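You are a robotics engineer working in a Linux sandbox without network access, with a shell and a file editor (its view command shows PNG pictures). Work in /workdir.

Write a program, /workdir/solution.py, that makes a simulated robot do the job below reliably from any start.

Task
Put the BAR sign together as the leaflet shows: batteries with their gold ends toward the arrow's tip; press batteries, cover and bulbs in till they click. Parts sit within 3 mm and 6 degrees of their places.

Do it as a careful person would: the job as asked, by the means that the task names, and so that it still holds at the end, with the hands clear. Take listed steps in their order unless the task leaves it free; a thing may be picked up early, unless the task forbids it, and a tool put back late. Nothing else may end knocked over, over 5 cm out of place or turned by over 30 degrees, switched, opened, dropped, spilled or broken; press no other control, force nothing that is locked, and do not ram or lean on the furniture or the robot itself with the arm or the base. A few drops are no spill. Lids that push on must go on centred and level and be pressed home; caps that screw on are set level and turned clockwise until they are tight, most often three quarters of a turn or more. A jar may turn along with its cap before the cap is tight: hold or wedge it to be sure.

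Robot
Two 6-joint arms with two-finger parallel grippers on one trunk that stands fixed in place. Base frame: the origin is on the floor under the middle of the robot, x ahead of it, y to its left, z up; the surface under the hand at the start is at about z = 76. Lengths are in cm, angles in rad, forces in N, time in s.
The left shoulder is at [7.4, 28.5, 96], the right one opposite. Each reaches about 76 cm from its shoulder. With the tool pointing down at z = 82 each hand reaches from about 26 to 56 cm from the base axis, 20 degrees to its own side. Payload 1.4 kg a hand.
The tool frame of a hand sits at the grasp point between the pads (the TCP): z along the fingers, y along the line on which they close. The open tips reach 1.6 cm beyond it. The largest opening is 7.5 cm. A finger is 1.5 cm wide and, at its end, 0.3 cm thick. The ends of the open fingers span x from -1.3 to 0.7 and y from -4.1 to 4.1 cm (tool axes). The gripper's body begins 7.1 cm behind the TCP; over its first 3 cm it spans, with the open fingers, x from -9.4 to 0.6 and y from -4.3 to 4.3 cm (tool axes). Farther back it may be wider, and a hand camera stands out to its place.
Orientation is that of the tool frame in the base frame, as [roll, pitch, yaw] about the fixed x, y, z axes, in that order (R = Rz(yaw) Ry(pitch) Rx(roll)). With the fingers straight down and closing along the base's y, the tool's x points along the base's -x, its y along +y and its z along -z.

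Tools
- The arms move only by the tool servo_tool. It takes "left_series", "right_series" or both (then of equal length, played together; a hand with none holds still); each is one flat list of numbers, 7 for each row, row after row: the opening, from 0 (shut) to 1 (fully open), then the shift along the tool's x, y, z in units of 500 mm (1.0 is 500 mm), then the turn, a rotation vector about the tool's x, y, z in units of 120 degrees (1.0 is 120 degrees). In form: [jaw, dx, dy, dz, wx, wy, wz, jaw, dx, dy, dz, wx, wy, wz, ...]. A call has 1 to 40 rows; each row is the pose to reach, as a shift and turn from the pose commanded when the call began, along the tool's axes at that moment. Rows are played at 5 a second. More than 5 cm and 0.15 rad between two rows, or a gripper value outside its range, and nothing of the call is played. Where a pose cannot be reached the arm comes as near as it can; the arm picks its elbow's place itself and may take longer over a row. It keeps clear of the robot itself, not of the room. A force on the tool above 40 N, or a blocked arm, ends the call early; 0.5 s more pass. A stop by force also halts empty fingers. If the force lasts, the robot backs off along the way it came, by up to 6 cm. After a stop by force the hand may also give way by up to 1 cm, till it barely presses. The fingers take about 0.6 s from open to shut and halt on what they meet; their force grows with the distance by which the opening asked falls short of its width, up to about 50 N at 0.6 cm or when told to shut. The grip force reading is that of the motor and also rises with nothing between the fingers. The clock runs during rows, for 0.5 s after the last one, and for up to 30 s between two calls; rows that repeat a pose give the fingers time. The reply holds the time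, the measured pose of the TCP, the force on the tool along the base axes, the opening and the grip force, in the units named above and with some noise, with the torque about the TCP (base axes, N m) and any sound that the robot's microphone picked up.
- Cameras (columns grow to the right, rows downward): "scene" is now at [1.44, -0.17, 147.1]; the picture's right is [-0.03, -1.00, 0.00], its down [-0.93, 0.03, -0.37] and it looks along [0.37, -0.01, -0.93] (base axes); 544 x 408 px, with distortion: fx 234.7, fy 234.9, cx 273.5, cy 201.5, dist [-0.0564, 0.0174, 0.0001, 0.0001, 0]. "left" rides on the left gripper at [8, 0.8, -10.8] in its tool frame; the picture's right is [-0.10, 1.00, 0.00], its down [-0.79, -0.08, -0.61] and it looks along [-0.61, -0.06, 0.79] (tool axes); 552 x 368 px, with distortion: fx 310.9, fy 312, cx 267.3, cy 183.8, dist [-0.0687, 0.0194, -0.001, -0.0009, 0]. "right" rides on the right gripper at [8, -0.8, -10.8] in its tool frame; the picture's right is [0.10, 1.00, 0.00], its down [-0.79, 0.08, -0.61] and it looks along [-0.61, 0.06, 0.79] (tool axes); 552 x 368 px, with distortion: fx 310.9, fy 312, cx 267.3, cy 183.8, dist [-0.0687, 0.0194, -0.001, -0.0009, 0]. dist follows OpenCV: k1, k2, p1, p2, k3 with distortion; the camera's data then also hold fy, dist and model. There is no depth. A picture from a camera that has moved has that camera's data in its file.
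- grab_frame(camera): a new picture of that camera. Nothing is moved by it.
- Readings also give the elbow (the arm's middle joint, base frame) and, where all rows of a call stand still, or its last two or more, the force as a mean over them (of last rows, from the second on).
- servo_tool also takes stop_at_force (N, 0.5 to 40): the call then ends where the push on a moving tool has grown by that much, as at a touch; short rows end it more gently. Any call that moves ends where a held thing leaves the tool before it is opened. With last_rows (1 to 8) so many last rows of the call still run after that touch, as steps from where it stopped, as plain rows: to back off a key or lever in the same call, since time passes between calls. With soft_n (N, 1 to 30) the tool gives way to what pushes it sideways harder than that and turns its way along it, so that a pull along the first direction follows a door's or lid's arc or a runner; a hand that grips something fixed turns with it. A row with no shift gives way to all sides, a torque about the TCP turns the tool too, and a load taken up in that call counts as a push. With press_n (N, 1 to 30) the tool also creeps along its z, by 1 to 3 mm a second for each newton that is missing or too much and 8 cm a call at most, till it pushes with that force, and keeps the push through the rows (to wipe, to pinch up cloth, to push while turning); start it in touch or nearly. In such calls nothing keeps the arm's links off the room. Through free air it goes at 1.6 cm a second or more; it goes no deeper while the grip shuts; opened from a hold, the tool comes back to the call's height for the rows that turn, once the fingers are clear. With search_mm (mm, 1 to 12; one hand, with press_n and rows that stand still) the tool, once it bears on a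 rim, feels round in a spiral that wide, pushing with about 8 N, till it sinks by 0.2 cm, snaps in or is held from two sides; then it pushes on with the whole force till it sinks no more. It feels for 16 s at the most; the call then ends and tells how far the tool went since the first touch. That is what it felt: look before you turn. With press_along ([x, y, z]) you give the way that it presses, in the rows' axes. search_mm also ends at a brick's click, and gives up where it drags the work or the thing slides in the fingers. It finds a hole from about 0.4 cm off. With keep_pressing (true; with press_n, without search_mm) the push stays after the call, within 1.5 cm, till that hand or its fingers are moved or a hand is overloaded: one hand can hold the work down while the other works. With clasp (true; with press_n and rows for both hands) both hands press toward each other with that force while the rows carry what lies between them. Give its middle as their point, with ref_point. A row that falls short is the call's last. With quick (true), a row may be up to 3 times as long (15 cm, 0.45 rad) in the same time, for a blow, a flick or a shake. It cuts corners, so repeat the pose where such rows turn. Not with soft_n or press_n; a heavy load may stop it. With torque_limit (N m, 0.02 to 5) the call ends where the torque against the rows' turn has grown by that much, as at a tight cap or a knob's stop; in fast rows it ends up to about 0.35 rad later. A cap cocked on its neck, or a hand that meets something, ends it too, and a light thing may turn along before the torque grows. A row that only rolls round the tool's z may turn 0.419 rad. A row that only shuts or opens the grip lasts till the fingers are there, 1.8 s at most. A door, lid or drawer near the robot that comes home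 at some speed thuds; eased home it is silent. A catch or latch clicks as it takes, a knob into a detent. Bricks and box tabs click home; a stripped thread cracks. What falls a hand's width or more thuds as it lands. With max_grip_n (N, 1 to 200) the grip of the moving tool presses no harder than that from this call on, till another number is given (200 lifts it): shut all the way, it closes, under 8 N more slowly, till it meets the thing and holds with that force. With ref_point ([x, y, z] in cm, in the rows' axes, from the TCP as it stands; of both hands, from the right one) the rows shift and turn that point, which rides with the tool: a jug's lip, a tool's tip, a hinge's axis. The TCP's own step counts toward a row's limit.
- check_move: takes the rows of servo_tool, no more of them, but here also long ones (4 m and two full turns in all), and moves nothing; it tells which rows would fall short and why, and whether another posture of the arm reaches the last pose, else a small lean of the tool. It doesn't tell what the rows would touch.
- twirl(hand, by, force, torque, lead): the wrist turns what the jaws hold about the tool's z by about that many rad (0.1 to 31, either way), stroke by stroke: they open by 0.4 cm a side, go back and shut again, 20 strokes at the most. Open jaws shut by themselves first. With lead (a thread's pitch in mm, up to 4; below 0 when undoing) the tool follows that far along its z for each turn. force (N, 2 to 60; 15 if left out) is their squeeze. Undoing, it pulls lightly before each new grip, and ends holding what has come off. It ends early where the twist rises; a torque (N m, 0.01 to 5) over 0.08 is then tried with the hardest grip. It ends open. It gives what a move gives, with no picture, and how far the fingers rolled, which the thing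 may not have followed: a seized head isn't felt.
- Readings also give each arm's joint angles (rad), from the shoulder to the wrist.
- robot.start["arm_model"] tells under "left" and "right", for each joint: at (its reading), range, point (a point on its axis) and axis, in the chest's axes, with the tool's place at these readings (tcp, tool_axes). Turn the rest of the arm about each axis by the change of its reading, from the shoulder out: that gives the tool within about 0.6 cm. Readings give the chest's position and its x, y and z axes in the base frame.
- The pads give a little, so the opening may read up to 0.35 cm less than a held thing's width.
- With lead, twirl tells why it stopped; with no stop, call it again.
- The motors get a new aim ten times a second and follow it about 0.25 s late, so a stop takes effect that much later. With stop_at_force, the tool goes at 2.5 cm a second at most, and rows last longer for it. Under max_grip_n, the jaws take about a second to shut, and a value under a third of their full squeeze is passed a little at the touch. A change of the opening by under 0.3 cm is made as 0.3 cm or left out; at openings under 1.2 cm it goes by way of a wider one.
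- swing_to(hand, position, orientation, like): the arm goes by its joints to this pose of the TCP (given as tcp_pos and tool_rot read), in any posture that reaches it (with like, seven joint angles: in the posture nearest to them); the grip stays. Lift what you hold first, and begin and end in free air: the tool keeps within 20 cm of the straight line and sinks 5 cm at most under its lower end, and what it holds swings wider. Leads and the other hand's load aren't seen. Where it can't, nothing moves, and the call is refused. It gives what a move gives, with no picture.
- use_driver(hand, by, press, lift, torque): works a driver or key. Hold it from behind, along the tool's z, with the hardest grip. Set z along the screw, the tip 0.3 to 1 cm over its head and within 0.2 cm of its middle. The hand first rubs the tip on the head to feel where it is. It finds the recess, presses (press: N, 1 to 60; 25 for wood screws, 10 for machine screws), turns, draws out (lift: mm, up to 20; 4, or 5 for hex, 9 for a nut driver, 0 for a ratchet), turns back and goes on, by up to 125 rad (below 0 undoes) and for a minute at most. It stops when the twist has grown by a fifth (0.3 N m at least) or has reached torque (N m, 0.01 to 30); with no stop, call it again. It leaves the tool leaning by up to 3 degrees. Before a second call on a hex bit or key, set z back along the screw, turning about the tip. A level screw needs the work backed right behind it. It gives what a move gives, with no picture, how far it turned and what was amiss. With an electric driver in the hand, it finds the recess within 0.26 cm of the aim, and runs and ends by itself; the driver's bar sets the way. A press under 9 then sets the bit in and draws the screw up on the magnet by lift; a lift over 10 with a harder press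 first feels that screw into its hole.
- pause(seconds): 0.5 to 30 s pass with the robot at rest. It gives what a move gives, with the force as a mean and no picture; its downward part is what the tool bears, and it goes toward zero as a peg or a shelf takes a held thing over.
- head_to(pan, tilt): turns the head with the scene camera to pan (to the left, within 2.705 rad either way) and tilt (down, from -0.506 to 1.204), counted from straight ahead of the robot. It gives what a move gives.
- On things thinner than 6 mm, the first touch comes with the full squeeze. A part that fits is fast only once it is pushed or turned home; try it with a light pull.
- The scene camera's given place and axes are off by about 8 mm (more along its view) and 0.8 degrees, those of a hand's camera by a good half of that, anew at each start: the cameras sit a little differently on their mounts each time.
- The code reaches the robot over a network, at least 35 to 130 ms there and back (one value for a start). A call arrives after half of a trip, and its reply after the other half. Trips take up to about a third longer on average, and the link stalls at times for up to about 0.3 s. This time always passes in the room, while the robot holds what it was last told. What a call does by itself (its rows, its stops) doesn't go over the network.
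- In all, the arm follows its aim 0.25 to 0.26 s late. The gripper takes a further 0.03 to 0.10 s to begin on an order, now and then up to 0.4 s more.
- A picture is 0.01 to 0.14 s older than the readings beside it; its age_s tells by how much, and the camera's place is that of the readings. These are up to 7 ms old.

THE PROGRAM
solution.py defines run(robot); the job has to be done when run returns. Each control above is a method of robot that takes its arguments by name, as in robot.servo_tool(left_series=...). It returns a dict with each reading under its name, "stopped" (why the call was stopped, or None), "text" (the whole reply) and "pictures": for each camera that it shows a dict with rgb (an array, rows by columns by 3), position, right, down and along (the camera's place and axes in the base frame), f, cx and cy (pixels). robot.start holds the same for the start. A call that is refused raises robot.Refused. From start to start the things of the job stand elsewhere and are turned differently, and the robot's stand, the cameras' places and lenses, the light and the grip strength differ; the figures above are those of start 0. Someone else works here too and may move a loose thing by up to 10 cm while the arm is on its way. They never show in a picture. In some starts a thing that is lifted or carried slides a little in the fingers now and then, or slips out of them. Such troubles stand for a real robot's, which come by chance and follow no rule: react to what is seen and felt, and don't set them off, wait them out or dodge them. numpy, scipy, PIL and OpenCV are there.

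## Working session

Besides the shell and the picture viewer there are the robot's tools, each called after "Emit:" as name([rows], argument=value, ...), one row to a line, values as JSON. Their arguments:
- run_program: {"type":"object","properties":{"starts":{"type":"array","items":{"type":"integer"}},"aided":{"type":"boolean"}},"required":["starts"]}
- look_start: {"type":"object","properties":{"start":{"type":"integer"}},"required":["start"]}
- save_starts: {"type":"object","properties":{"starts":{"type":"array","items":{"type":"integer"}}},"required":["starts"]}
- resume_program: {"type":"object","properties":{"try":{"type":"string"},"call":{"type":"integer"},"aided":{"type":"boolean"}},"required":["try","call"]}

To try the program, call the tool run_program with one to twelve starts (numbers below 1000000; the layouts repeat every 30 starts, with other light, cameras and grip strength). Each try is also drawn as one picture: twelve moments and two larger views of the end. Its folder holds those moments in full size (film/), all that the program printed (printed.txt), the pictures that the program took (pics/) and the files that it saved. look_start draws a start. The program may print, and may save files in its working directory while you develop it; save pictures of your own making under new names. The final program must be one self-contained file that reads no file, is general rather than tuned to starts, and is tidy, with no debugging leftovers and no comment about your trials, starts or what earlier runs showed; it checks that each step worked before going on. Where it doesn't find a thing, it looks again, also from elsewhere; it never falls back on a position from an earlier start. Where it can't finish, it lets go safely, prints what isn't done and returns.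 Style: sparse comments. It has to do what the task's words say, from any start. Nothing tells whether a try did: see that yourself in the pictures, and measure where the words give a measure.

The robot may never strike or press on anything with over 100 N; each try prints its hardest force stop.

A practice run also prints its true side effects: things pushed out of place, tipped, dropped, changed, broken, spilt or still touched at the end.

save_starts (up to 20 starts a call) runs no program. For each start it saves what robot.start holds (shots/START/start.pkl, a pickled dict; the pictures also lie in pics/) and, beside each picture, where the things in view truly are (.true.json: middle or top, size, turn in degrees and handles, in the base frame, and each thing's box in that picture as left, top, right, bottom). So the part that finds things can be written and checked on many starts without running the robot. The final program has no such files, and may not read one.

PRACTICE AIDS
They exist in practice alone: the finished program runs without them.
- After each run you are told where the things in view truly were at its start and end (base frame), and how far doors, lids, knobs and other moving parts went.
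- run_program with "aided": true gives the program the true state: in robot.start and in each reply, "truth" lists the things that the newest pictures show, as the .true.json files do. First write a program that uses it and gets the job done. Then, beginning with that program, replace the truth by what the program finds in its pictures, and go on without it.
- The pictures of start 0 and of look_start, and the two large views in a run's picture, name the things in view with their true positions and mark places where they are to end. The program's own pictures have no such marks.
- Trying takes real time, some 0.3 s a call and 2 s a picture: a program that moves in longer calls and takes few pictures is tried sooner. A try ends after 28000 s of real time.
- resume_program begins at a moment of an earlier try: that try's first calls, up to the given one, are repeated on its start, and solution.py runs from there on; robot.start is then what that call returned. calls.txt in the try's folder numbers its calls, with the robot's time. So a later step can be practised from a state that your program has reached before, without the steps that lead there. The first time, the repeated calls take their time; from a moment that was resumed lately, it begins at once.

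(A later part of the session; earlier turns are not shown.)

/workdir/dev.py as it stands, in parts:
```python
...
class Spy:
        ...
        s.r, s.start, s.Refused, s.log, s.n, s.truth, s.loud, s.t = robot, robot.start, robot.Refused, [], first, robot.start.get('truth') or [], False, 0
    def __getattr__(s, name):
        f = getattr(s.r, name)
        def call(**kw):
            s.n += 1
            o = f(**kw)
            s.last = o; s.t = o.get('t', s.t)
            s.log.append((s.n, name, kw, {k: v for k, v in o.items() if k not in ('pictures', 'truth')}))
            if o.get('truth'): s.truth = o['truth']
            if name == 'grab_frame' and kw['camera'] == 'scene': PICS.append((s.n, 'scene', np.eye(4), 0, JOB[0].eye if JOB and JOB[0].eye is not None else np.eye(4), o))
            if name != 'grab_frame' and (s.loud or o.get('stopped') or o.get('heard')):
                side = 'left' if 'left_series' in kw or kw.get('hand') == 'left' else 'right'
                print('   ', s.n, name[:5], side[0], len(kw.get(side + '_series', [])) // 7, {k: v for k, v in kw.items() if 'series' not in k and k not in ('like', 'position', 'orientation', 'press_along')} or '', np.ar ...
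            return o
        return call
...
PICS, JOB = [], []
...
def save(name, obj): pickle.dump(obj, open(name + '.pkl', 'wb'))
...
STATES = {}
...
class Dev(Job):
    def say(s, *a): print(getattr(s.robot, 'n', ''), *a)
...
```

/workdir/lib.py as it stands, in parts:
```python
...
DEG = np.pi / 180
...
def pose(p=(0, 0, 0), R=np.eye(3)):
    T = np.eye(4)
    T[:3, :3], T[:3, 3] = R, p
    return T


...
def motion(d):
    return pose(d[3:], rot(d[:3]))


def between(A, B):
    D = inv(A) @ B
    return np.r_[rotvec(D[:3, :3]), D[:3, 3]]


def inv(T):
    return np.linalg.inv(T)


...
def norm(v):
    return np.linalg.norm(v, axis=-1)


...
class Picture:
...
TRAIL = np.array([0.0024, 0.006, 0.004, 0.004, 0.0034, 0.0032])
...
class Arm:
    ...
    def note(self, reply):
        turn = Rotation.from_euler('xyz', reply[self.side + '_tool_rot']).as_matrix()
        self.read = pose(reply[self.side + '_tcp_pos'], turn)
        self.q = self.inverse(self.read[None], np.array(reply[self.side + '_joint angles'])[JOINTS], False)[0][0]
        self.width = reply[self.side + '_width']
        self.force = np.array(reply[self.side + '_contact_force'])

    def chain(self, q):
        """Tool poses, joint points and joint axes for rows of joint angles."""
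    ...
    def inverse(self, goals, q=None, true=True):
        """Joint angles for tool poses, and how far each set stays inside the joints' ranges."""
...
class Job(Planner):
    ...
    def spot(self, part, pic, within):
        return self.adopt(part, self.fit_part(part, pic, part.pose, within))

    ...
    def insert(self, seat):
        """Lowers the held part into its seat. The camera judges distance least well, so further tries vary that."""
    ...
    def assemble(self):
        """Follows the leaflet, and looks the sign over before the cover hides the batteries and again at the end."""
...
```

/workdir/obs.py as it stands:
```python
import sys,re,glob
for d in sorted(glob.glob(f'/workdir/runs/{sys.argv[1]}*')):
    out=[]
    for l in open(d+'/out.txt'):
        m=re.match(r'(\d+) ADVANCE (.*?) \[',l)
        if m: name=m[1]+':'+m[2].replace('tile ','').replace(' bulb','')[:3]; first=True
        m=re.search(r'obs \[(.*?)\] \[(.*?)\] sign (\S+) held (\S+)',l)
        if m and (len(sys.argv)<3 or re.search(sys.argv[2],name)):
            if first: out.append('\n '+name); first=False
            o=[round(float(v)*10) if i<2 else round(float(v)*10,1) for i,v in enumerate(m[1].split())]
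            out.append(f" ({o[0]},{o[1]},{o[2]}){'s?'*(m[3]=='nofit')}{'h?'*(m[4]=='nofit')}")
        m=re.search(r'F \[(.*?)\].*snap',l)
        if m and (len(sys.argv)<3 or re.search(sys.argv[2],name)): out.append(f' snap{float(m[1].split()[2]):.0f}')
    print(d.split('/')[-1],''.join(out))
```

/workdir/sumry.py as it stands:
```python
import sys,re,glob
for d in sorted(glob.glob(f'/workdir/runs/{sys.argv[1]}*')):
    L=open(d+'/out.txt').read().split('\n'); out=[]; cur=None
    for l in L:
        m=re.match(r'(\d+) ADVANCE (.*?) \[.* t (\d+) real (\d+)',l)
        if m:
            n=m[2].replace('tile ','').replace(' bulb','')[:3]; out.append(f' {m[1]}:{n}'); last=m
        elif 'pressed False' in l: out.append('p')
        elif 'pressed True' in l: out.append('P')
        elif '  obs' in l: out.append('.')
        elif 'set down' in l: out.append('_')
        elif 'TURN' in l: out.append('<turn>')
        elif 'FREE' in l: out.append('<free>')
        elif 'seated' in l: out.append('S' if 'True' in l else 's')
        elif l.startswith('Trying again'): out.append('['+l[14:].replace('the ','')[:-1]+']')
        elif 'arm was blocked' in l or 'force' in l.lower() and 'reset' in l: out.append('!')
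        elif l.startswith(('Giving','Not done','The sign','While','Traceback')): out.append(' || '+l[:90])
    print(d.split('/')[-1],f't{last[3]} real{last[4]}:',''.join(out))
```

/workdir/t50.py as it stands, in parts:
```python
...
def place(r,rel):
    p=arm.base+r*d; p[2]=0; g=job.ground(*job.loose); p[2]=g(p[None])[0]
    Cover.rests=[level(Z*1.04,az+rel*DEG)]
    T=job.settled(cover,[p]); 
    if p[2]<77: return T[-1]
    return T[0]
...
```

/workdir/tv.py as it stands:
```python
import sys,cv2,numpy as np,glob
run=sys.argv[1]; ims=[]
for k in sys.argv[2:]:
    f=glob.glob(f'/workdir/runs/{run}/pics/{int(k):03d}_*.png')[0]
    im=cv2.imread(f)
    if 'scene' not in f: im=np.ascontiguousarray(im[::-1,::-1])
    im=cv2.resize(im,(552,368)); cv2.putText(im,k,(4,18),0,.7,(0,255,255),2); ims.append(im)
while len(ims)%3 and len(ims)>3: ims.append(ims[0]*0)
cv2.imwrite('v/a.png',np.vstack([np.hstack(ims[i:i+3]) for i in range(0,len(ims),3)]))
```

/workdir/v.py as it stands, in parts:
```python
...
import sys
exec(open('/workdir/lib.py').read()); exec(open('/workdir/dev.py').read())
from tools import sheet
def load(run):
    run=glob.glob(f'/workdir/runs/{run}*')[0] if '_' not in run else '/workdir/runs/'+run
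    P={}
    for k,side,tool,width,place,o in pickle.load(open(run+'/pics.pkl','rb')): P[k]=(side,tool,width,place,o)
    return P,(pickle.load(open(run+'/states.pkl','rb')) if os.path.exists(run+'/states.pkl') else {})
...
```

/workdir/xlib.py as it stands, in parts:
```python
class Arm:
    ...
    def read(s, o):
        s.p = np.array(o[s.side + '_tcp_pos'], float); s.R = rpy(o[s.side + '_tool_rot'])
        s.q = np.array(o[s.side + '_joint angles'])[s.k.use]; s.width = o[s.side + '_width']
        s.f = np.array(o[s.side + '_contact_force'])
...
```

Emit:
run_program(starts=[25,24,26,28], aided=true)

```text
start 25: the program ran to its end; ended at 833 s after 462 calls; force stops 0; side effects: none; picture: runs/050_start25/film.png
truly, at the start (base frame, cm): cream letter tile middle [56.7, -32.0, 78.2], turned -90.0 degrees; yellow letter tile middle [60.2, -23.6, 78.2], turned -172.0 degrees; teal letter tile middle [56.7, -40.0, 78.2], turned -90.0 degrees; yellow globe bulb middle [43.9, -21.5, 79.9], turned -90.0 degrees; yellow globe bulb middle [49.7, -21.5, 79.9], turned -90.0 degrees; white globe bulb middle [43.9, -33.5, 79.9], turned -90.0 degrees; white globe bulb middle [49.7, -33.5, 79.9], turned -90.0 degrees; yellow globe bulb middle [49.7, -27.5, 79.9], turned -90.0 degrees; yellow globe bulb middle [49.7, -39.5, 79.9], turned -90.0 degrees; white globe bulb middle [43.9, -39.5, 79.9], turned -90.0 degrees; yellow globe bulb middle [43.9, -27.5, 79.9], turned -90.0 degrees; battery middle [36.8, 14.1, 76.7], turned -28.0 degrees; battery middle [35.7, 22.3, 76.7], turned 137.0 degrees; battery cover middle [64.1, -36.6, 78.2], turned -97.0 degrees; blunt pencil middle [42.5, -65.1, 76.4], turned -91.0 degrees; blunt pencil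 middle [44.7, -65.1, 76.4], turned -90.0 degrees
truly, at the end (base frame, cm): cream letter tile middle [55.9, 20.9, 80.0], turned -90.0 degrees; yellow letter tile middle [55.8, 15.5, 80.0], turned -90.0 degrees; teal letter tile middle [55.8, 10.1, 80.0], turned -90.0 degrees; yellow globe bulb middle [61.8, 5.5, 81.2], turned -32.0 degrees; yellow globe bulb middle [55.8, 0.1, 81.2], turned -76.0 degrees; white globe bulb middle [60.9, 15.1, 81.2], turned -164.0 degrees; white globe bulb middle [50.9, 15.2, 81.2], turned -77.0 degrees; yellow globe bulb middle [49.8, 5.6, 81.2], turned -60.0 degrees; yellow globe bulb middle [50.9, 23.7, 81.2], turned 167.0 degrees; white globe bulb middle [55.8, 4.9, 81.2], turned -91.0 degrees; yellow globe bulb middle [60.9, 23.6, 81.2], turned -151.0 degrees; battery cover middle [55.9, 28.4, 80.1], turned 90.0 degrees; teal t-shirt middle [29.1, 68.9, 79.1], its own corners (two of the hem, then the upper outer ends) [[25.9, 67.8, 76.9], [28.5, 67.1, 76.1], [34.9, 60.3, 76.1], [26.4, 78.9, 76.2]], the middle of its top edge [33.5, 70.6, 76.2], 21% lying open; blunt pencil middle [42.5, -65.1, 76.4], turned -91.0 degrees; blunt pencil middle [44.7, -65.1, 76.4], turned -90.0 degrees; folded booklet middle [51.0, 58.0, 76.1], turned 5.0 degrees
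truly, parts that move: coin tube rack slides from 0 (shut) to 40 (open) mm: -0 at the start, -0 to -0 on the way, -0 at the end; coin sorter crank turns from 0 (shut) to 360 (open) degrees: -0 at the start, -0 to -0 on the way, -0 at the end

start 24: the program ran to its end; ended at 954 s after 526 calls; force stops 0; side effects: none; picture: runs/050_start24/film.png
truly, at the start (base frame, cm): cream letter tile middle [63.8, -23.5, 78.2], turned -84.0 degrees; yellow letter tile middle [71.6, -19.1, 78.2], turned -55.0 degrees; teal letter tile middle [61.7, -40.0, 78.2], turned -90.0 degrees; yellow globe bulb middle [48.9, -21.5, 79.9], turned -90.0 degrees; yellow globe bulb middle [54.7, -21.5, 79.9], turned -90.0 degrees; white globe bulb middle [48.9, -33.5, 79.9], turned -90.0 degrees; white globe bulb middle [54.7, -33.5, 79.9], turned -90.0 degrees; yellow globe bulb middle [54.7, -27.5, 79.9], turned -90.0 degrees; yellow globe bulb middle [54.7, -39.5, 79.9], turned -90.0 degrees; white globe bulb middle [48.9, -39.5, 79.9], turned -90.0 degrees; yellow globe bulb middle [48.9, -27.5, 79.9], turned -90.0 degrees; battery middle [43.7, 14.3, 77.4], turned -179.0 degrees; battery middle [39.3, 26.7, 76.7], turned 13.0 degrees; battery cover middle [71.8, -38.6, 78.2], turned -174.0 degrees; blunt pencil middle [47.5, -65.1, 76.4], turned -91.0 degrees; blunt pencil middle [49.7, -65.1, 76.4], turned -90.0 degrees
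truly, at the end (base frame, cm): cream letter tile middle [60.9, 20.9, 80.0], turned -90.0 degrees; yellow letter tile middle [61.0, 15.5, 80.0], turned -90.0 degrees; teal letter tile middle [61.0, 10.1, 80.0], turned -90.0 degrees; yellow globe bulb middle [67.0, 5.5, 81.2], turned -58.0 degrees; yellow globe bulb middle [61.0, 0.1, 81.2], turned -72.0 degrees; white globe bulb middle [66.0, 15.1, 81.2], turned -42.0 degrees; white globe bulb middle [56.0, 15.1, 81.2], turned -12.0 degrees; yellow globe bulb middle [55.0, 5.5, 81.2], turned -43.0 degrees; yellow globe bulb middle [56.0, 23.6, 81.2], turned 16.0 degrees; white globe bulb middle [61.0, 4.9, 81.2], turned -14.0 degrees; yellow globe bulb middle [66.0, 23.6, 81.2], turned 168.0 degrees; battery cover middle [61.0, 28.4, 80.1], turned -90.0 degrees; teal t-shirt middle [34.1, 68.9, 79.1], its own corners (two of the hem, then the upper outer ends) [[30.9, 67.8, 76.9], [33.5, 67.1, 76.1], [39.9, 60.3, 76.1], [31.4, 78.9, 76.2]], the middle of its top edge [38.5, 70.6, 76.2], 21% lying open; blunt pencil middle [47.5, -65.1, 76.4], turned -91.0 degrees; folded booklet middle [56.0, 58.0, 76.1], turned 5.0 degrees; blunt pencil middle [49.7, -65.1, 76.4], turned -90.0 degrees
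truly, parts that move: coin tube rack slides from 0 (shut) to 40 (open) mm: -0 at the start, -0 to -0 on the way, -0 at the end; coin sorter crank turns from 0 (shut) to 360 (open) degrees: -0 at the start, -0 to -0 on the way, -0 at the end

start 26: the program ran to its end; ended at 941 s after 509 calls; force stops 0; side effects: none; picture: runs/050_start26/film.png
truly, at the start (base frame, cm): cream letter tile middle [60.4, -24.4, 78.2], turned -98.0 degrees; yellow letter tile middle [68.4, -17.8, 78.2], turned -176.0 degrees; teal letter tile middle [63.4, -34.1, 78.2], turned 116.0 degrees; yellow globe bulb middle [48.9, -16.5, 79.9], turned -90.0 degrees; yellow globe bulb middle [54.7, -16.5, 79.9], turned -90.0 degrees; white globe bulb middle [48.9, -28.5, 79.9], turned -90.0 degrees; white globe bulb middle [54.7, -28.5, 79.9], turned -90.0 degrees; yellow globe bulb middle [54.7, -22.5, 79.9], turned -90.0 degrees; yellow globe bulb middle [54.7, -34.5, 79.9], turned -90.0 degrees; white globe bulb middle [48.9, -34.5, 79.9], turned -90.0 degrees; yellow globe bulb middle [48.9, -22.5, 79.9], turned -90.0 degrees; battery middle [42.3, 22.4, 76.7], turned -40.0 degrees; battery middle [38.3, 45.0, 76.7], turned 33.0 degrees; battery cover middle [74.2, -33.6, 78.2], turned 118.0 degrees; blunt pencil middle [47.5, -60.1, 76.4], turned -91.0 degrees; blunt pencil middle [49.7, -60.1, 76.4], turned -90.0 degrees
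truly, at the end (base frame, cm): cream letter tile middle [60.9, 25.9, 80.0], turned -90.0 degrees; yellow letter tile middle [60.9, 20.5, 80.0], turned -90.0 degrees; teal letter tile middle [60.9, 15.2, 80.0], turned -90.0 degrees; yellow globe bulb middle [67.0, 10.6, 81.2], turned -59.0 degrees; yellow globe bulb middle [61.0, 5.1, 81.2], turned -59.0 degrees; white globe bulb middle [66.0, 20.2, 81.2], turned -28.0 degrees; white globe bulb middle [56.0, 20.1, 81.2], turned -11.0 degrees; yellow globe bulb middle [55.0, 10.5, 81.2], turned -74.0 degrees; yellow globe bulb middle [56.0, 28.6, 81.2], turned 1.0 degrees; white globe bulb middle [61.0, 9.9, 81.2], turned 0.0 degrees; yellow globe bulb middle [66.0, 28.7, 81.2], turned 2.0 degrees; battery cover middle [61.0, 33.4, 80.1], turned 90.0 degrees; teal t-shirt middle [34.1, 73.9, 79.1], its own corners (two of the hem, then the upper outer ends) [[30.9, 72.8, 76.9], [33.5, 72.1, 76.1], [39.9, 65.3, 76.1], [31.4, 83.9, 76.2]], the middle of its top edge [38.5, 75.6, 76.2], 21% lying open; blunt pencil middle [47.5, -60.1, 76.4], turned -91.0 degrees; blunt pencil middle [49.7, -60.1, 76.4], turned -90.0 degrees; top right desk drawer middle [35.5, -52.0, 59.5], slid to 0.0 (shut 0.0, open 29.7)
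truly, parts that move: coin tube rack slides from 0 (shut) to 40 (open) mm: -0 at the start, -0 to -0 on the way, -0 at the end; coin sorter crank turns from 0 (shut) to 360 (open) degrees: -0 at the start, -0 to -0 on the way, -0 at the end; top right desk drawer slides from 0 (shut) to 297 (open) mm: 0 at the start, 0 to 0 on the way, 0 at the end

start 28: the program ran to its end; ended at 276 s after 132 calls; force stops 0; side effects: none; picture: runs/050_start28/film.png
truly, at the start (base frame, cm): cream letter tile middle [57.1, -35.5, 78.2], turned 17.0 degrees; yellow letter tile middle [66.8, -18.1, 78.2], turned 70.0 degrees; teal letter tile middle [56.2, -20.8, 78.2], turned -8.0 degrees; yellow globe bulb middle [43.9, -21.5, 79.9], turned -90.0 degrees; yellow globe bulb middle [49.7, -21.5, 79.9], turned -90.0 degrees; white globe bulb middle [43.9, -33.5, 79.9], turned -90.0 degrees; white globe bulb middle [49.7, -33.5, 79.9], turned -90.0 degrees; yellow globe bulb middle [49.7, -27.5, 79.9], turned -90.0 degrees; yellow globe bulb middle [49.7, -39.5, 79.9], turned -90.0 degrees; white globe bulb middle [43.9, -39.5, 79.9], turned -90.0 degrees; yellow globe bulb middle [43.9, -27.5, 79.9], turned -90.0 degrees; battery middle [39.1, 17.0, 76.7], turned 88.0 degrees; battery middle [38.4, 31.9, 76.7], turned 115.0 degrees; battery cover middle [69.6, -41.1, 78.2], turned -136.0 degrees; blunt pencil middle [42.5, -65.1, 76.4], turned -91.0 degrees; blunt pencil middle [44.7, -65.1, 76.4], turned -90.0 degrees
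truly, at the end (base frame, cm): cream letter tile middle [57.1, -35.5, 78.2], turned 17.0 degrees; yellow letter tile middle [66.8, -18.1, 78.2], turned 70.0 degrees; teal letter tile middle [56.2, -20.8, 78.2], turned -8.0 degrees; yellow globe bulb middle [43.9, -21.5, 79.9], turned -90.0 degrees; yellow globe bulb middle [49.7, -21.5, 79.9], turned -90.0 degrees; white globe bulb middle [43.9, -33.5, 79.9], turned -90.0 degrees; white globe bulb middle [49.7, -33.5, 79.9], turned -90.0 degrees; yellow globe bulb middle [49.7, -27.5, 79.9], turned -90.0 degrees; yellow globe bulb middle [49.7, -39.5, 79.9], turned -90.0 degrees; white globe bulb middle [43.9, -39.5, 79.9], turned -90.0 degrees; yellow globe bulb middle [43.9, -27.5, 79.9], turned -90.0 degrees; battery middle [39.1, 17.0, 76.7], turned 88.0 degrees; battery middle [57.5, 28.4, 80.0], turned -89.0 degrees; battery cover middle [69.6, -41.1, 78.2], turned -136.0 degrees; teal t-shirt middle [29.1, 68.9, 79.1], its own corners (two of the hem, then the upper outer ends) [[25.9, 67.8, 76.9], [28.5, 67.1, 76.1], [34.9, 60.3, 76.1], [26.4, 78.9, 76.2]], the middle of its top edge [33.5, 70.6, 76.2], 21% lying open; blunt pencil middle [42.5, -65.1, 76.4], turned -91.0 degrees
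truly, parts that move: coin tube rack slides from 0 (shut) to 40 (open) mm: -0 at the start, -0 to -0 on the way, -0 at the end
```

```bash
cd /workdir && python3 sumry.py 050; python3 obs.py 050_start25 'whi|yel'; grep -n "ADVANCE white" runs/050_start25/out.txt; awk '/ADVANCE white/{n++} n>=5 && n<=6' runs/050_start25/out.txt | cut -c1-230 | head -40
```

```text
050_start24 t911 real1613:  30:bat_ 49:bat_ 64:bat_ 78:bat....P 100:bat...P 121:cov_ 141:cov...P 162:B_ 179:B...S 198:A_ 214:A...S 233:R_ 248:R.....S 271:whi_ 289:whi...P 310:whi...P 333:whi_ 349:whi...P 370:yel....P 396:yel_ 414:yel...P 435:yel...P 458:yel.....P 486:yel_ 502:yel...P || The sign is assembled.
050_start25 t789 real1424:  30:bat...P 55:bat...P 76:cov_ 99:cov...P 120:B_ 135:B...S 154:A_ 169:A...S 188:R_ 203:R...S 222:whi_ 239:whi.....P 266:whi...P 289:whi...P 313:yel...P 336:yel_ 353:yel...P 375:yel...P 398:yel....P 422:yel_ 438:yel...P || The sign is assembled.
050_start26 t900 real1568:  31:bat...P 53:bat...P 76:cov_ 99:cov...P 120:B_ 135:B...S 154:A_ 169:A...S 190:R_ 205:R...S 224:whi[a pose is out of reach] 240:whi_ 256:whi...P 277:whi_ 294:whi.....P 321:whi_ 338:whi...P 359:yel...P 383:yel_ 400:yel...P 421:yel...P 444:yel....P 470:yel_ 486:yel...P || The sign is assembled.
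050_start28 t267 real367:  30:bat[battery is not where it was] 39:bat...P 61:bat<free><turn>[battery cannot be gripped] 65:bat<free><turn>[battery cannot be gripped] 69:bat<free><turn>[battery cannot be gripped] 73:bat<free><turn>[battery cannot be gripped] 77:bat<free><turn>[battery cannot be gripped] 81:bat<free><turn>[battery cannot be gripped] 85:bat<free><turn>[battery cannot be gripped] 89:bat<free><turn>[battery cannot be gripped] 93:bat<free><turn>[battery cannot be gripped] 97:bat<free><turn>[battery cannot be gripped] 101:bat<free><turn>[battery cannot be gripped] 105:bat<free><turn>[battery cannot be gripped] 109:bat<free><turn>[battery cannot be gripped] 113:bat<free><turn>[battery cannot be gripped] 117:bat<free><turn>[battery cannot be gripped] 121:bat<free><turn>[battery cannot be gripped] 125:bat<free><turn>[battery cannot be gripped] 129:bat<free><turn>[battery cannot be gripped] || Giving up: the battery is not in its place. || Not done: battery, cover, tile B, tile A, tile R, white bulb, white bulb, white bulb, yell
050_start25 
 239:whi (0,1,32.0) (1,0,15.4) (3,-1,12.5) (-2,1,11.3) (-2,0,2.6) snap16
 266:whi (2,-2,36.1) (-1,-1,15.4) (-1,-1,2.2) snap17
 289:whi (0,0,36.3) (-1,1,12.0) (0,0,0.8) snap16
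 313:yel (-5,-1,26.2) (-1,0,15.8) (2,0,0.6) snap16
 353:yel (-3,0,33.7) (-2,0,14.9) (0,-1,1.4) snap17
 375:yel (-1,-1,33.1) (-2,-1,14.6) (0,0,0.4) snap17
 398:yel (-4,2,34.1) (-3,1,15.3) (0,1,18.6) (0,1,0.3) snap17
 438:yel (2,-2,35.2) (1,1,17.5) (0,0,1.4) snap22
108:222 ADVANCE white bulb [0. 5.] t 399 real 678
117:239 ADVANCE white bulb [0. 5.] t 434 real 731
129:266 ADVANCE white bulb [10.2  0. ] t 481 real 833
140:289 ADVANCE white bulb [ 0. -5.] t 522 real 919
```

```bash
cd /workdir && python3 tv.py 049_start24 $(ls runs/049_start24/pics | grep png | cut -c1-3 | awk '$1>=425 && $1<=466' | tail -9) && cp v/a.png v/b.png && python3 tv.py 049_start26 $(ls runs/049_start26/pics | grep png | cut -c1-3 | awk '$1>=300 && $1<=345' | tail -9)
```

```text
(no output)
```

View /workdir/v/b.png

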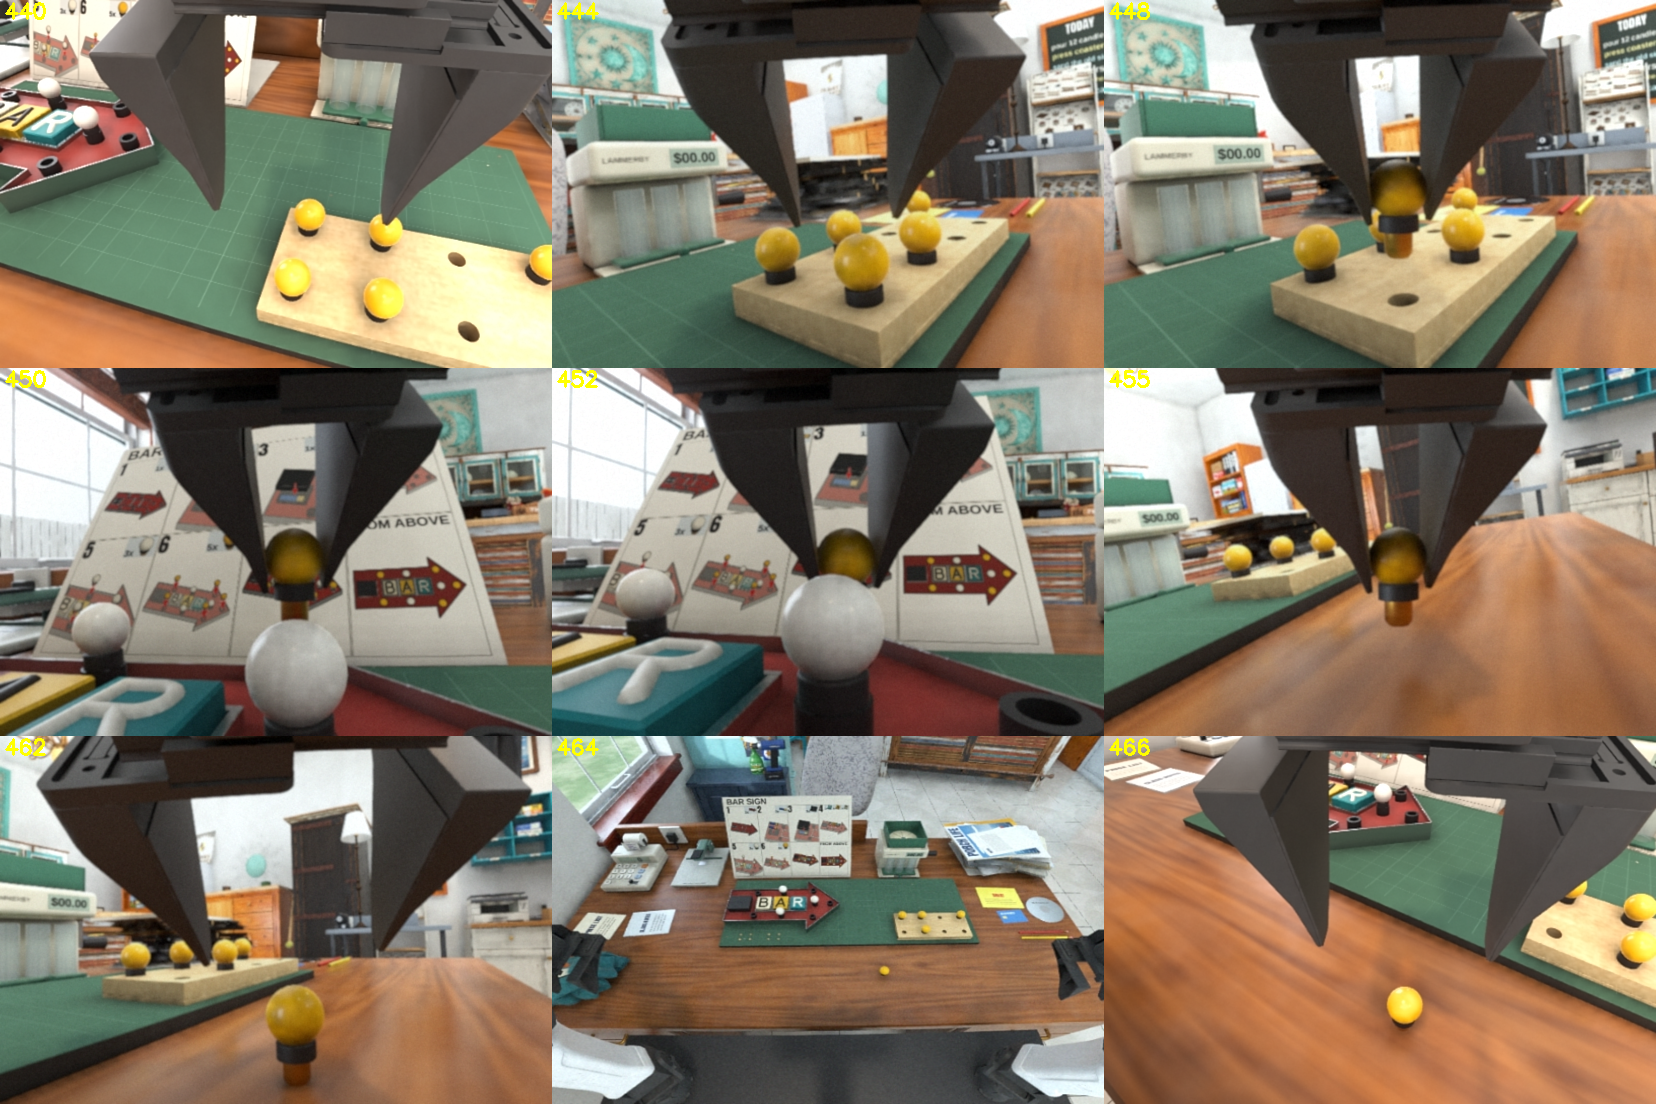

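View /workdir/v/a.png

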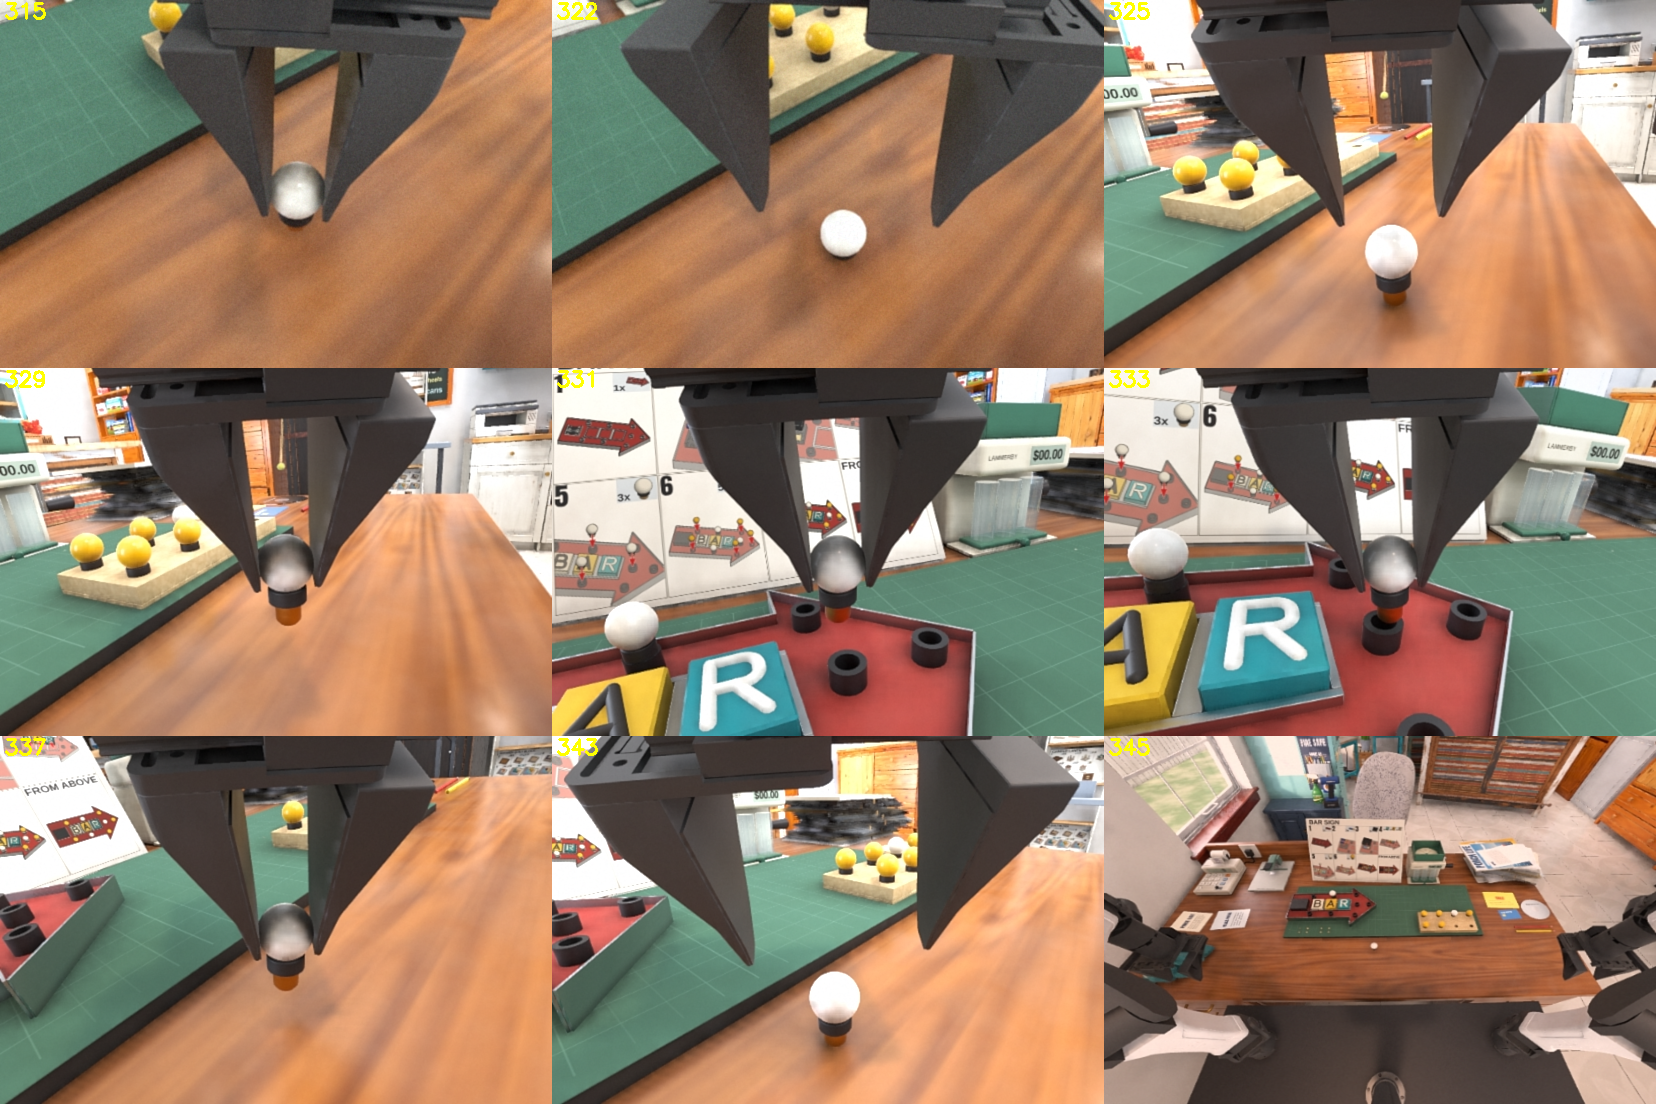

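Emit:
save_starts(starts=[24,25,26,28])

```text
shots/24: start.pkl, pics/000_scene.true.json, pics/000_right.true.json, pics/000_left.true.json
shots/25: start.pkl, pics/000_scene.true.json, pics/000_right.true.json, pics/000_left.true.json
shots/26: start.pkl, pics/000_scene.true.json, pics/000_right.true.json, pics/000_left.true.json
shots/28: start.pkl, pics/000_scene.true.json, pics/000_right.true.json, pics/000_left.true.json
```

```bash
cd /workdir && sed -n '/224 ADVANCE/,/240 ADVANCE/p' runs/050_start26/out.txt | cut -c1-220; cat src/a_geometry.py | sed -n 1,125p | grep -n "^def \|^[A-Z]" ; sed -n 1,75p src/b_pictures.py
```

```text
224 ADVANCE white bulb [0. 5.] t 408 real 703
227  spot white bulb 50/1.00 [ 48.85 -28.45  80.84] y-89 t1 T[48.9, -28.5, 79.9] y-90 t0
227  plan white bulb 12.4 right tilt 0 span 2.5 direct False
229  spot white bulb 50/1.00 [ 48.96 -28.33  80.87] y-103 t1 T[48.9, -28.5, 79.9] y-90 t0
231  spot white bulb 50/1.00 [ 49.05 -28.63  80.99] y3 t1 T[48.9, -28.5, 79.9] y-90 t0
234  spot white bulb 50/1.00 [ 48.94 -28.26  81.04] y0 t1 T[48.9, -28.5, 79.9] y-90 t0
237  spot white bulb 50/1.00 [ 49.04 -28.6   80.97] y-93 t1 T[48.9, -28.5, 79.9] y-90 t0
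237   landed [-0.12 -0.01  3.58]
Trying again: a pose is out of reach.
238  REVIEW
240 board [60.41 -0.45 77.2 ] y-89 t0 sign [60.48 20.31 77.2 ] y-89 t0
240 AUDIT [0.4  0.4  0.84 0.88 0.81 0.8 ]
240 ADVANCE white bulb [0. 5.] t 459 real 762
3:Lengths are in cm. Poses are 4x4 matrices; a small motion is a rotation vector followed by a shift.
11:X, Y, Z = np.eye(3)
12:DOWN = np.diag([-1.0, 1.0, -1.0])
13:DEG = np.pi / 180
21:SETBACKS = (Trouble, ValueError, cv2.error)
26:def rot(w):
30:def rotvec(R):
34:def pose(p=(0, 0, 0), R=np.eye(3)):
40:def level(p, yaw=0.0):
44:def motion(d):
48:def between(A, B):
53:def inv(T):
57:def apply(T, P):
61:def shifted(T, d):
65:def norm(v):
69:def unit(v):
73:def heading(v):
77:def slant(T):
81:def flat(T, height):
85:def corners(half):
89:def block(low, high):
94:def carried(T, boxes):
98:def clearance(P, boxes, most=6.0):
111:def hidden(eye, P, boxes, own=False):
# ---------------------------------------------------------------- pictures

# Ranges of log(red/green), log(blue/green) and of the brightest channel. Glossy black also mirrors its surroundings.
COLOURS = {
    'red': ((0.54, 3), (-0.25, 0.3), (25, 400)),
    'green': ((-0.55, -0.14), (-0.35, -0.04), (25, 220)),
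    'blue': ((-1.2, -0.05), (0.22, 3), (30, 400)),
    'teal': ((-3, -0.24), (-0.08, 0.16), (35, 400)),
    'yellow': ((-0.02, 0.42), (-3, -0.62), (50, 400)),
    'gold': ((-0.04, 0.27), (-1.2, -0.22), (50, 400)),
    'white': ((-0.13, 0.14), (-0.2, 0.1), (135, 400)),
    'pale': ((-0.13, 0.17), (-0.22, 0.12), (50, 400)),
    'cream': ((-0.13, 0.15), (-0.26, 0.08), (110, 400)),
    'black': ((-0.14, 0.17), (-0.14, 0.15), (-50, 125), (-0.2, 0.4), (-0.34, 0.15), (-50, 92)),
    'dark': ((-0.2, 0.6), (-0.6, 0.2), (-50, 80)),
}
SWELL = 0.4
MAT = (-0.32, -0.17, 110)
# Channel weights whose sum rises outward across each kind of edge on the sign.
CONTRASTS = {'bright': (0, -0.5, -0.5), 'on red': (1, -0.3, -0.3), 'hole': (0.5, 0.5, 0.5), 'wood': (-1, 0, 0)}


class Picture:
    def __init__(self, data):
        self.rgb = cv2.GaussianBlur(np.asarray(data['rgb'], np.float32), (0, 0), 0.7)
        self.focal = np.array([data['f'], data.get('fy', data['f'])])
        self.centre = np.array([data['cx'], data['cy']])
        self.dist = np.array(data.get('dist', np.zeros(5)), float)
        axes = np.array([data['right'], data['down'], data['along']], float).T
        self.place = pose(data['position'], rot(rotvec(axes)))
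        self.free = np.ones(self.rgb.shape[:2], np.float32)
        self.tones, self.maps = balanced_tones(self.rgb), {}

    def project(self, P):
        """Pixels of points given in the camera's frame."""
        x, y = np.moveaxis(P[..., :2] / np.maximum(P[..., 2:], 0.05), -1, 0).clip(-2, 2)
        k1, k2, p1, p2 = self.dist[:4]
        r2 = x * x + y * y
        scale = 1 + k1 * r2 + k2 * r2 * r2
        u = x * scale + 2 * p1 * x * y + p2 * (r2 + 2 * x * x)
        v = y * scale + 2 * p2 * x * y + p1 * (r2 + 2 * y * y)
        return np.stack([u, v], -1) * self.focal + self.centre

    def pixels(self, P):
        return self.project(apply(inv(self.place), P))

    def cover(self, P):
        """Leaves the outline of these camera-frame points out of all searches."""
        hull = cv2.convexHull(np.round(self.project(P)).astype(np.int32))
        cv2.fillConvexPoly(self.free, hull, 0)
        cv2.polylines(self.free, [hull], True, 0, 3)

    def colour(self, name):
        """How well each pixel matches a colour, from 0 to 1."""
        if name not in self.maps:
            self.maps[name] = colour_match(self.tones, name)
        return self.maps[name]


def colour_match(tones, name):
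    low, high = np.moveaxis(np.array(COLOURS[name], np.float32).reshape(-1, 3, 1, 1, 2), -1, 0)
    soft = np.array([0.08, 0.08, 30], np.float32).reshape(3, 1, 1)
    return np.clip(0.5 + np.minimum(tones - low, high - tones) / soft, 0, 1).prod(1).max(0)


def balanced_tones(rgb):
    """The three values that COLOURS speaks of, with the camera's cast and brightness taken out by the green mat."""
    r, g, b = np.moveaxis(np.log(rgb + 10), -1, 0)
    tones = np.stack([r - g, b - g, rgb.max(2)])
    mat = colour_match(tones, 'green') > 0.5
    if mat.mean() > 0.015:
        seen = np.median(tones[:, mat], 1)
        tones[:2] -= np.clip(seen[:2] - MAT[:2], -0.12, 0.12)[:, None, None] * np.clip((258 - tones[2]) / 30, 0, 1)
        tones[2] *= np.clip(MAT[2] / seen[2], 0.7, 1.4) ** 0.7
    return tones
```

```bash
cd /workdir && cat > replay.py <<'E'
# python3 replay.py RUN START : feeds a plain run's recorded pictures through Dev (servo replies are synthesized)
import sys,json,os
exec(open(os.environ.get('LIB','/workdir/lib.py')).read()); exec(open('/workdir/dev.py').read())
from PIL import Image
run,start=sys.argv[1],sys.argv[2]
files=[f for f in sorted(glob.glob(f'/workdir/runs/{run}/pics/*.json')) if not os.path.basename(f).startswith('000') and 'true' not in f]
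S0=pickle.load(open(f'/workdir/shots/{start}/start.pkl','rb'))
class Done(Exception): pass
def loadpic(f):
    d=json.load(open(f)); d['rgb']=np.asarray(Image.open(f[:-5]+'.png').convert('RGB')); return d
class Fake:
    class Refused(Exception): pass
    def __init__(s): s.start=S0; s.i=0; s.t=0; s.job=None; s.cmd={}; s.width={'left':7.5,'right':7.5}; s.span=2.5; s.snap=False
    def reply(s,side,T):
        arm=s.job.arms[side=='right']
        q=arm.inverse(T[None],None,False)[0][0]
        return {side+'_tcp_pos':T[:3,3].tolist(),side+'_tool_rot':Rotation.from_matrix(T[:3,:3]).as_euler('xyz').tolist(),side+'_joint angles':np.insert(q,2,0).tolist(),
                side+'_width':s.width[side],side+'_contact_force':[0,0,0],'stopped':None,'text':'','t':s.t,'heard':'snap' if s.snap else None}
    def head_to(s,**k): return {'stopped':None}
    def swing_to(s,hand,position,orientation,like): return s.reply(hand,pose(position,Rotation.from_euler('xyz',orientation).as_matrix()))
    def servo_tool(s,**k):
        side=list(k)[0].split('_')[0]; row=np.array(k[side+'_series'][-7:]); arm=s.job.arms[side=='right']
        T=arm.command@motion(np.r_[row[4:]*120*DEG,row[1:4]*50])
        s.width[side]=row[0]*7.5 if row[0]>0 else s.span
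        q=arm.inverse(T[None],arm.q,False)[0]-TRAIL*arm.way
        return s.reply(side,arm.chain(q)[0][0])
    def grab_frame(s,camera):
        if s.i>=len(files): raise Done
        f=files[s.i]; s.i+=1; n=int(os.path.basename(f)[:3])
        if camera not in f: print('MISMATCH',camera,f); raise Done
        d=loadpic(f); SPY.n=n
        if camera!='scene':
            arm=s.job.arms[camera=='right']; T=Picture(d).place@inv(MOUNT[camera])
            off=between(arm.read,T)
            if norm(off[3:])>0.45 or norm(off[:3])>0.04: print('   pic',n,'differs',off[3:],np.round(off[:3]/DEG,1))
            arm.note(s.reply(camera,T))
        return {'pictures':{camera:d},'stopped':None}
class Re(Dev):
    def press(s): s.say('  pressed (assumed)'); return True
    def take(s,part,arm,hold,tool):
        FAKE.span=hold[1]-0.05; return super().take(part,arm,hold,tool)
    def descend(s,arm,tool,*a):
        try: return super().descend(arm,tool,*a)
        except Trouble as t: print('descend',t)
FAKE=Fake(); SPY=Spy(FAKE); T0=time.time()
job=Re(SPY); FAKE.job=job; JOB[:]=[job]
MOUNT={a.side:a.mount.copy() for a in job.arms}
os.makedirs(f'/workdir/runs/R{run}',exist_ok=True); os.chdir(f'/workdir/runs/R{run}')
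try: job.assemble()
except Done: pass
finally: save('pics',PICS); save('states',STATES)
E
sed -i 's/^    def __getattr__(s, name):/    def __getattr__(s, name):/' dev.py; (timeout 560 python3 replay.py 049_start25 25 > r25.txt 2>&1; grep -c . r25.txt; grep -n "MISM\|differs\|Trying" r25.txt | head -30; tail -5 r25.txt | cut -c1-200)
```

```text
179
21:   pic 65 differs [-0.12 -0.99 -0.92] [ 2.4  0.3 -0.4]
31:   pic 89 differs [-0.12  0.86 -0.97] [-2.1  0.7  0.4]
45:   pic 115 differs [0.52 0.26 0.23] [-0.2  0.5  0.3]
53:Trying again: the cover is not where it was.
66:   pic 147 differs [ 0.18  0.71 -0.54] [-1.8  0.8 -0.4]
72:   pic 163 differs [0.38 0.   0.47] [-0.   0.8  0.2]
77:   pic 169 differs [ 0.2  -0.09  0.55] [0.1 0.5 0. ]
81:   pic 178 differs [-0.13 -0.21 -0.48] [ 0.  -0.3 -0.1]
90:   pic 194 differs [-1.11 -0.14 -1.67] [ 0.4 -2.2 -0.1]
93:   pic 200 differs [-1.21 -0.23 -1.12] [ 0.5 -2.4 -0.2]
100:   pic 213 differs [0.41 0.04 0.43] [0.1 0.5 0.2]
112:   pic 238 differs [-0.93  0.78 -1.04] [-2.1 -1.   1.3]
122:   pic 259 differs [-0.24 -0.07 -0.4 ] [ 0.1 -0.3 -0.4]
131:   pic 274 differs [-1.39 -0.56 -1.24] [ 1.1 -2.3 -0.2]
142:   pic 298 differs [ 0.33  0.56 -0.82] [-0.4  0.9  0. ]
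149:   pic 308 differs [0.67 0.13 0.58] [-0.2  0.8  0. ]
151:   pic 310 differs [0.47 0.01 0.45] [-0.   0.4 -0.3]
153:   pic 313 differs [-1.67 -0.08 -1.08] [ 0.3 -3.2  0.1]
164:   pic 338 differs [-2.42  0.48 -1.04] [-0.7 -4.1 -0.2]
174:   pic 356 differs [-2.46 -3.35  0.03] [ 0.4 -0.3  0.2]
176:   pic 362 differs [-2.41 -3.16 -0.5 ] [0.1 0.2 0. ]
179:MISMATCH right /workdir/runs/049_start25/pics/366_left.json
356   held 39/0.91 d[-0.    0.01 -0.06] [ 0.1 -0.1 -0. ] w2.45 at [-0.27  0.    0.41]
   pic 362 differs [-2.41 -3.16 -0.5 ] [0.1 0.2 0. ]
362  spot white bulb nofit  
362 ADVANCE white bulb [ 0. -5.] t 0 real 41
MISMATCH right /workdir/runs/049_start25/pics/366_left.json
```

```bash
cd /workdir && python3 - <<'E'
s=open('replay.py').read()
s=s.replace("    def descend(s,arm","""    def spot(s,part,pic,within):
        if super().spot(part,pic,within): return True
        if sys._getframe(1).f_code.co_name=='set_down': return super().spot(part,pic,9)
        return False
    def descend(s,arm""")
open('replay.py','w').write(s)
E
(timeout 560 python3 replay.py 049_start25 25 > r25.txt 2>&1; sed -n '/^321 ADV/,$p' r25.txt | cut -c1-220)
```

```text
321 ADVANCE white bulb [10.2  0. ] t 0 real 36
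324  spot white bulb 50/1.00 [ 42.11 -39.73  80.77] y-90 t1 
324  plan white bulb 4.7 right tilt 35 span 2.5 direct True
326  spot white bulb 56/1.00 [ 42.11 -39.84  80.86] y-9 t2 
327   landed [-0.  0. -0.]
330   held 50/0.93 d[ 0.03  0.02 -0.14] [ 0.5 -1.8 -0.3] w2.45 at [-0.17  0.02  0.46]
332   obs [ 0.01 -0.38  3.28] [-0.2  0.2 -0.2] sign 486/0.84 held 51/0.94 d[-0.01 -0.    0.03] [-0.  -0.1  0. ] w2.45 
335   obs [-0.02 -0.04  1.55] [-0.3  0.3 -0.2] sign 389/0.87 held 52/0.96 d[ 0.   -0.01  0.  ] [-0.1  0.   0. ] w2.45 
   pic 338 differs [-2.42  0.48 -1.04] [-0.7 -4.1 -0.2]
338   obs [-0.09 -0.03  0.2 ] [-0.5  0.3  0.3] sign 277/0.85 held 34/0.85 d[-0.01  0.01  0.  ] [-0.  -0.2  0. ] w2.45 
338   pressed (assumed)
345 ADVANCE white bulb [ 0. -5.] t 0 real 38
347  spot white bulb 50/1.00 [ 47.98 -33.87  80.9 ] y-90 t1 
347  plan white bulb 7.2 right tilt 0 span 2.5 direct False
349  spot white bulb 50/1.00 [ 48. -34.  81.] y-0 t1 
350   landed [-0.  0. -0.]
354   held 38/0.88 d[-0.07 -0.01 -0.13] [0.5 0.1 0. ] w2.45 at [-0.27 -0.01  0.47]
354  set down 
   pic 356 differs [-2.46 -3.35  0.03] [ 0.4 -0.3  0.2]
356   held 39/0.91 d[-0.    0.01 -0.06] [ 0.1 -0.1 -0. ] w2.45 at [-0.27  0.    0.41]
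   pic 362 differs [-2.41 -3.16 -0.5 ] [0.1 0.2 0. ]
362  spot white bulb nofit  
362  spot white bulb 55/0.98 [33.21 -5.88 79.02] y5 t0 
362 ADVANCE white bulb [ 0. -5.] t 0 real 40
362  plan white bulb 0.2 left tilt 10 span 2.5 direct True
366  spot white bulb 54/0.87 [33.13 -5.63 79.15] y0 t2 
367   landed [-0.  0. -0.]
   pic 371 differs [-0.02 -0.16  0.42] [-0.3  0.3  0.4]
371   held 41/0.84 d[-0.1  -0.   -0.03] [ 0.8 -1.3 -0.1] w2.45 at [-0.3  -0.    0.57]
373   obs [0.32 0.29 3.39] [-7.3 -3.5  0.4] sign 423/0.93 held 34/0.77 d[ 0.01  0.01 -0.02] [ 4.9 -6.6 -0.8] w2.45 
375   obs [-0.01 -0.21  1.57] [6.8 3.2 0.2] sign 351/0.92 held 36/0.72 d[-0.01 -0.01 -0.04] [-4.5  6.3  0.8] w2.45 
   pic 378 differs [-0.92  0.11 -1.52] [-0.3 -1.8 -0.1]
378   obs [ 0.02 -0.    1.1 ] [1.8 3.6 0.1] sign 383/0.91 held 36/0.73 d[ 0.04  0.01 -0.01] [0.1 3.9 0.1] w2.45 
381   obs [-0.15  0.08  1.58] [5.8 7.9 0.5] sign 397/0.90 held 38/0.75 d[ 0.03  0.   -0.08] [-1.2  9.2  0.5] w2.45 
   pic 384 differs [-1.93 -0.08 -1.18] [-2.5 13.1  0.6]
384   obs [-0.06 -0.06  1.22] [ 4.4  3.6 -0.1] sign 354/0.90 held 35/0.71 d[ 0.02  0.01 -0.04] [ -0.2 -10.9   0.1] w2.45 
   pic 387 differs [-0.13 -0.19  0.47] [-2.6  7.8  0.4]
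387   obs [ 0.   -0.17  1.25] [12.2 14.8  0.1] sign 348/0.91 held 37/0.73 d[-0.   -0.   -0.01] [-0.6 11.1  0.1] w2.45 
   pic 390 differs [-2.02  0.3  -1.09] [-3.9 15.5  0.5]
390   obs [ 0.11 -0.08  1.22] [3.7 8.4 0.5] sign 349/0.91 held 40/0.82 d[-0.01 -0.    0.02] [ 4.1 -9.6 -1.5] w2.45 
   pic 394 differs [ 0.47 -0.13  1.23] [ 0.7 11.5 -0.5]
394   obs [-0.11  0.09  0.2 ] [ 5.3 12.8  0.7] sign 312/0.88 held 34/0.71 d[ 0.05 -0.01 -0.04] [ 1.2  2.7 -0.1] w2.45 
   pic 397 differs [  8.95 -11.63  -3.1 ] [-3.8  5.  74.2]
397   obs [-14.56  -5.16  -0.51] [ 32.5   9.5 -68.3] sign nofit held 34/0.67 d[-0.04  0.01  0.12] [ 4.7 10.7 -0.3] w2.45 
   pic 403 differs [  7.74 -11.04  -6.6 ] [21.3 18.8 74.3]
403   obs [-13.72  -4.63   1.12] [ 10.    6.  -74.7] sign nofit held 45/0.78 d[0.44 0.18 2.27] [ -6.9 -18.7  -0.1] w2.45 
MISMATCH left /workdir/runs/049_start25/pics/405_scene.json
```

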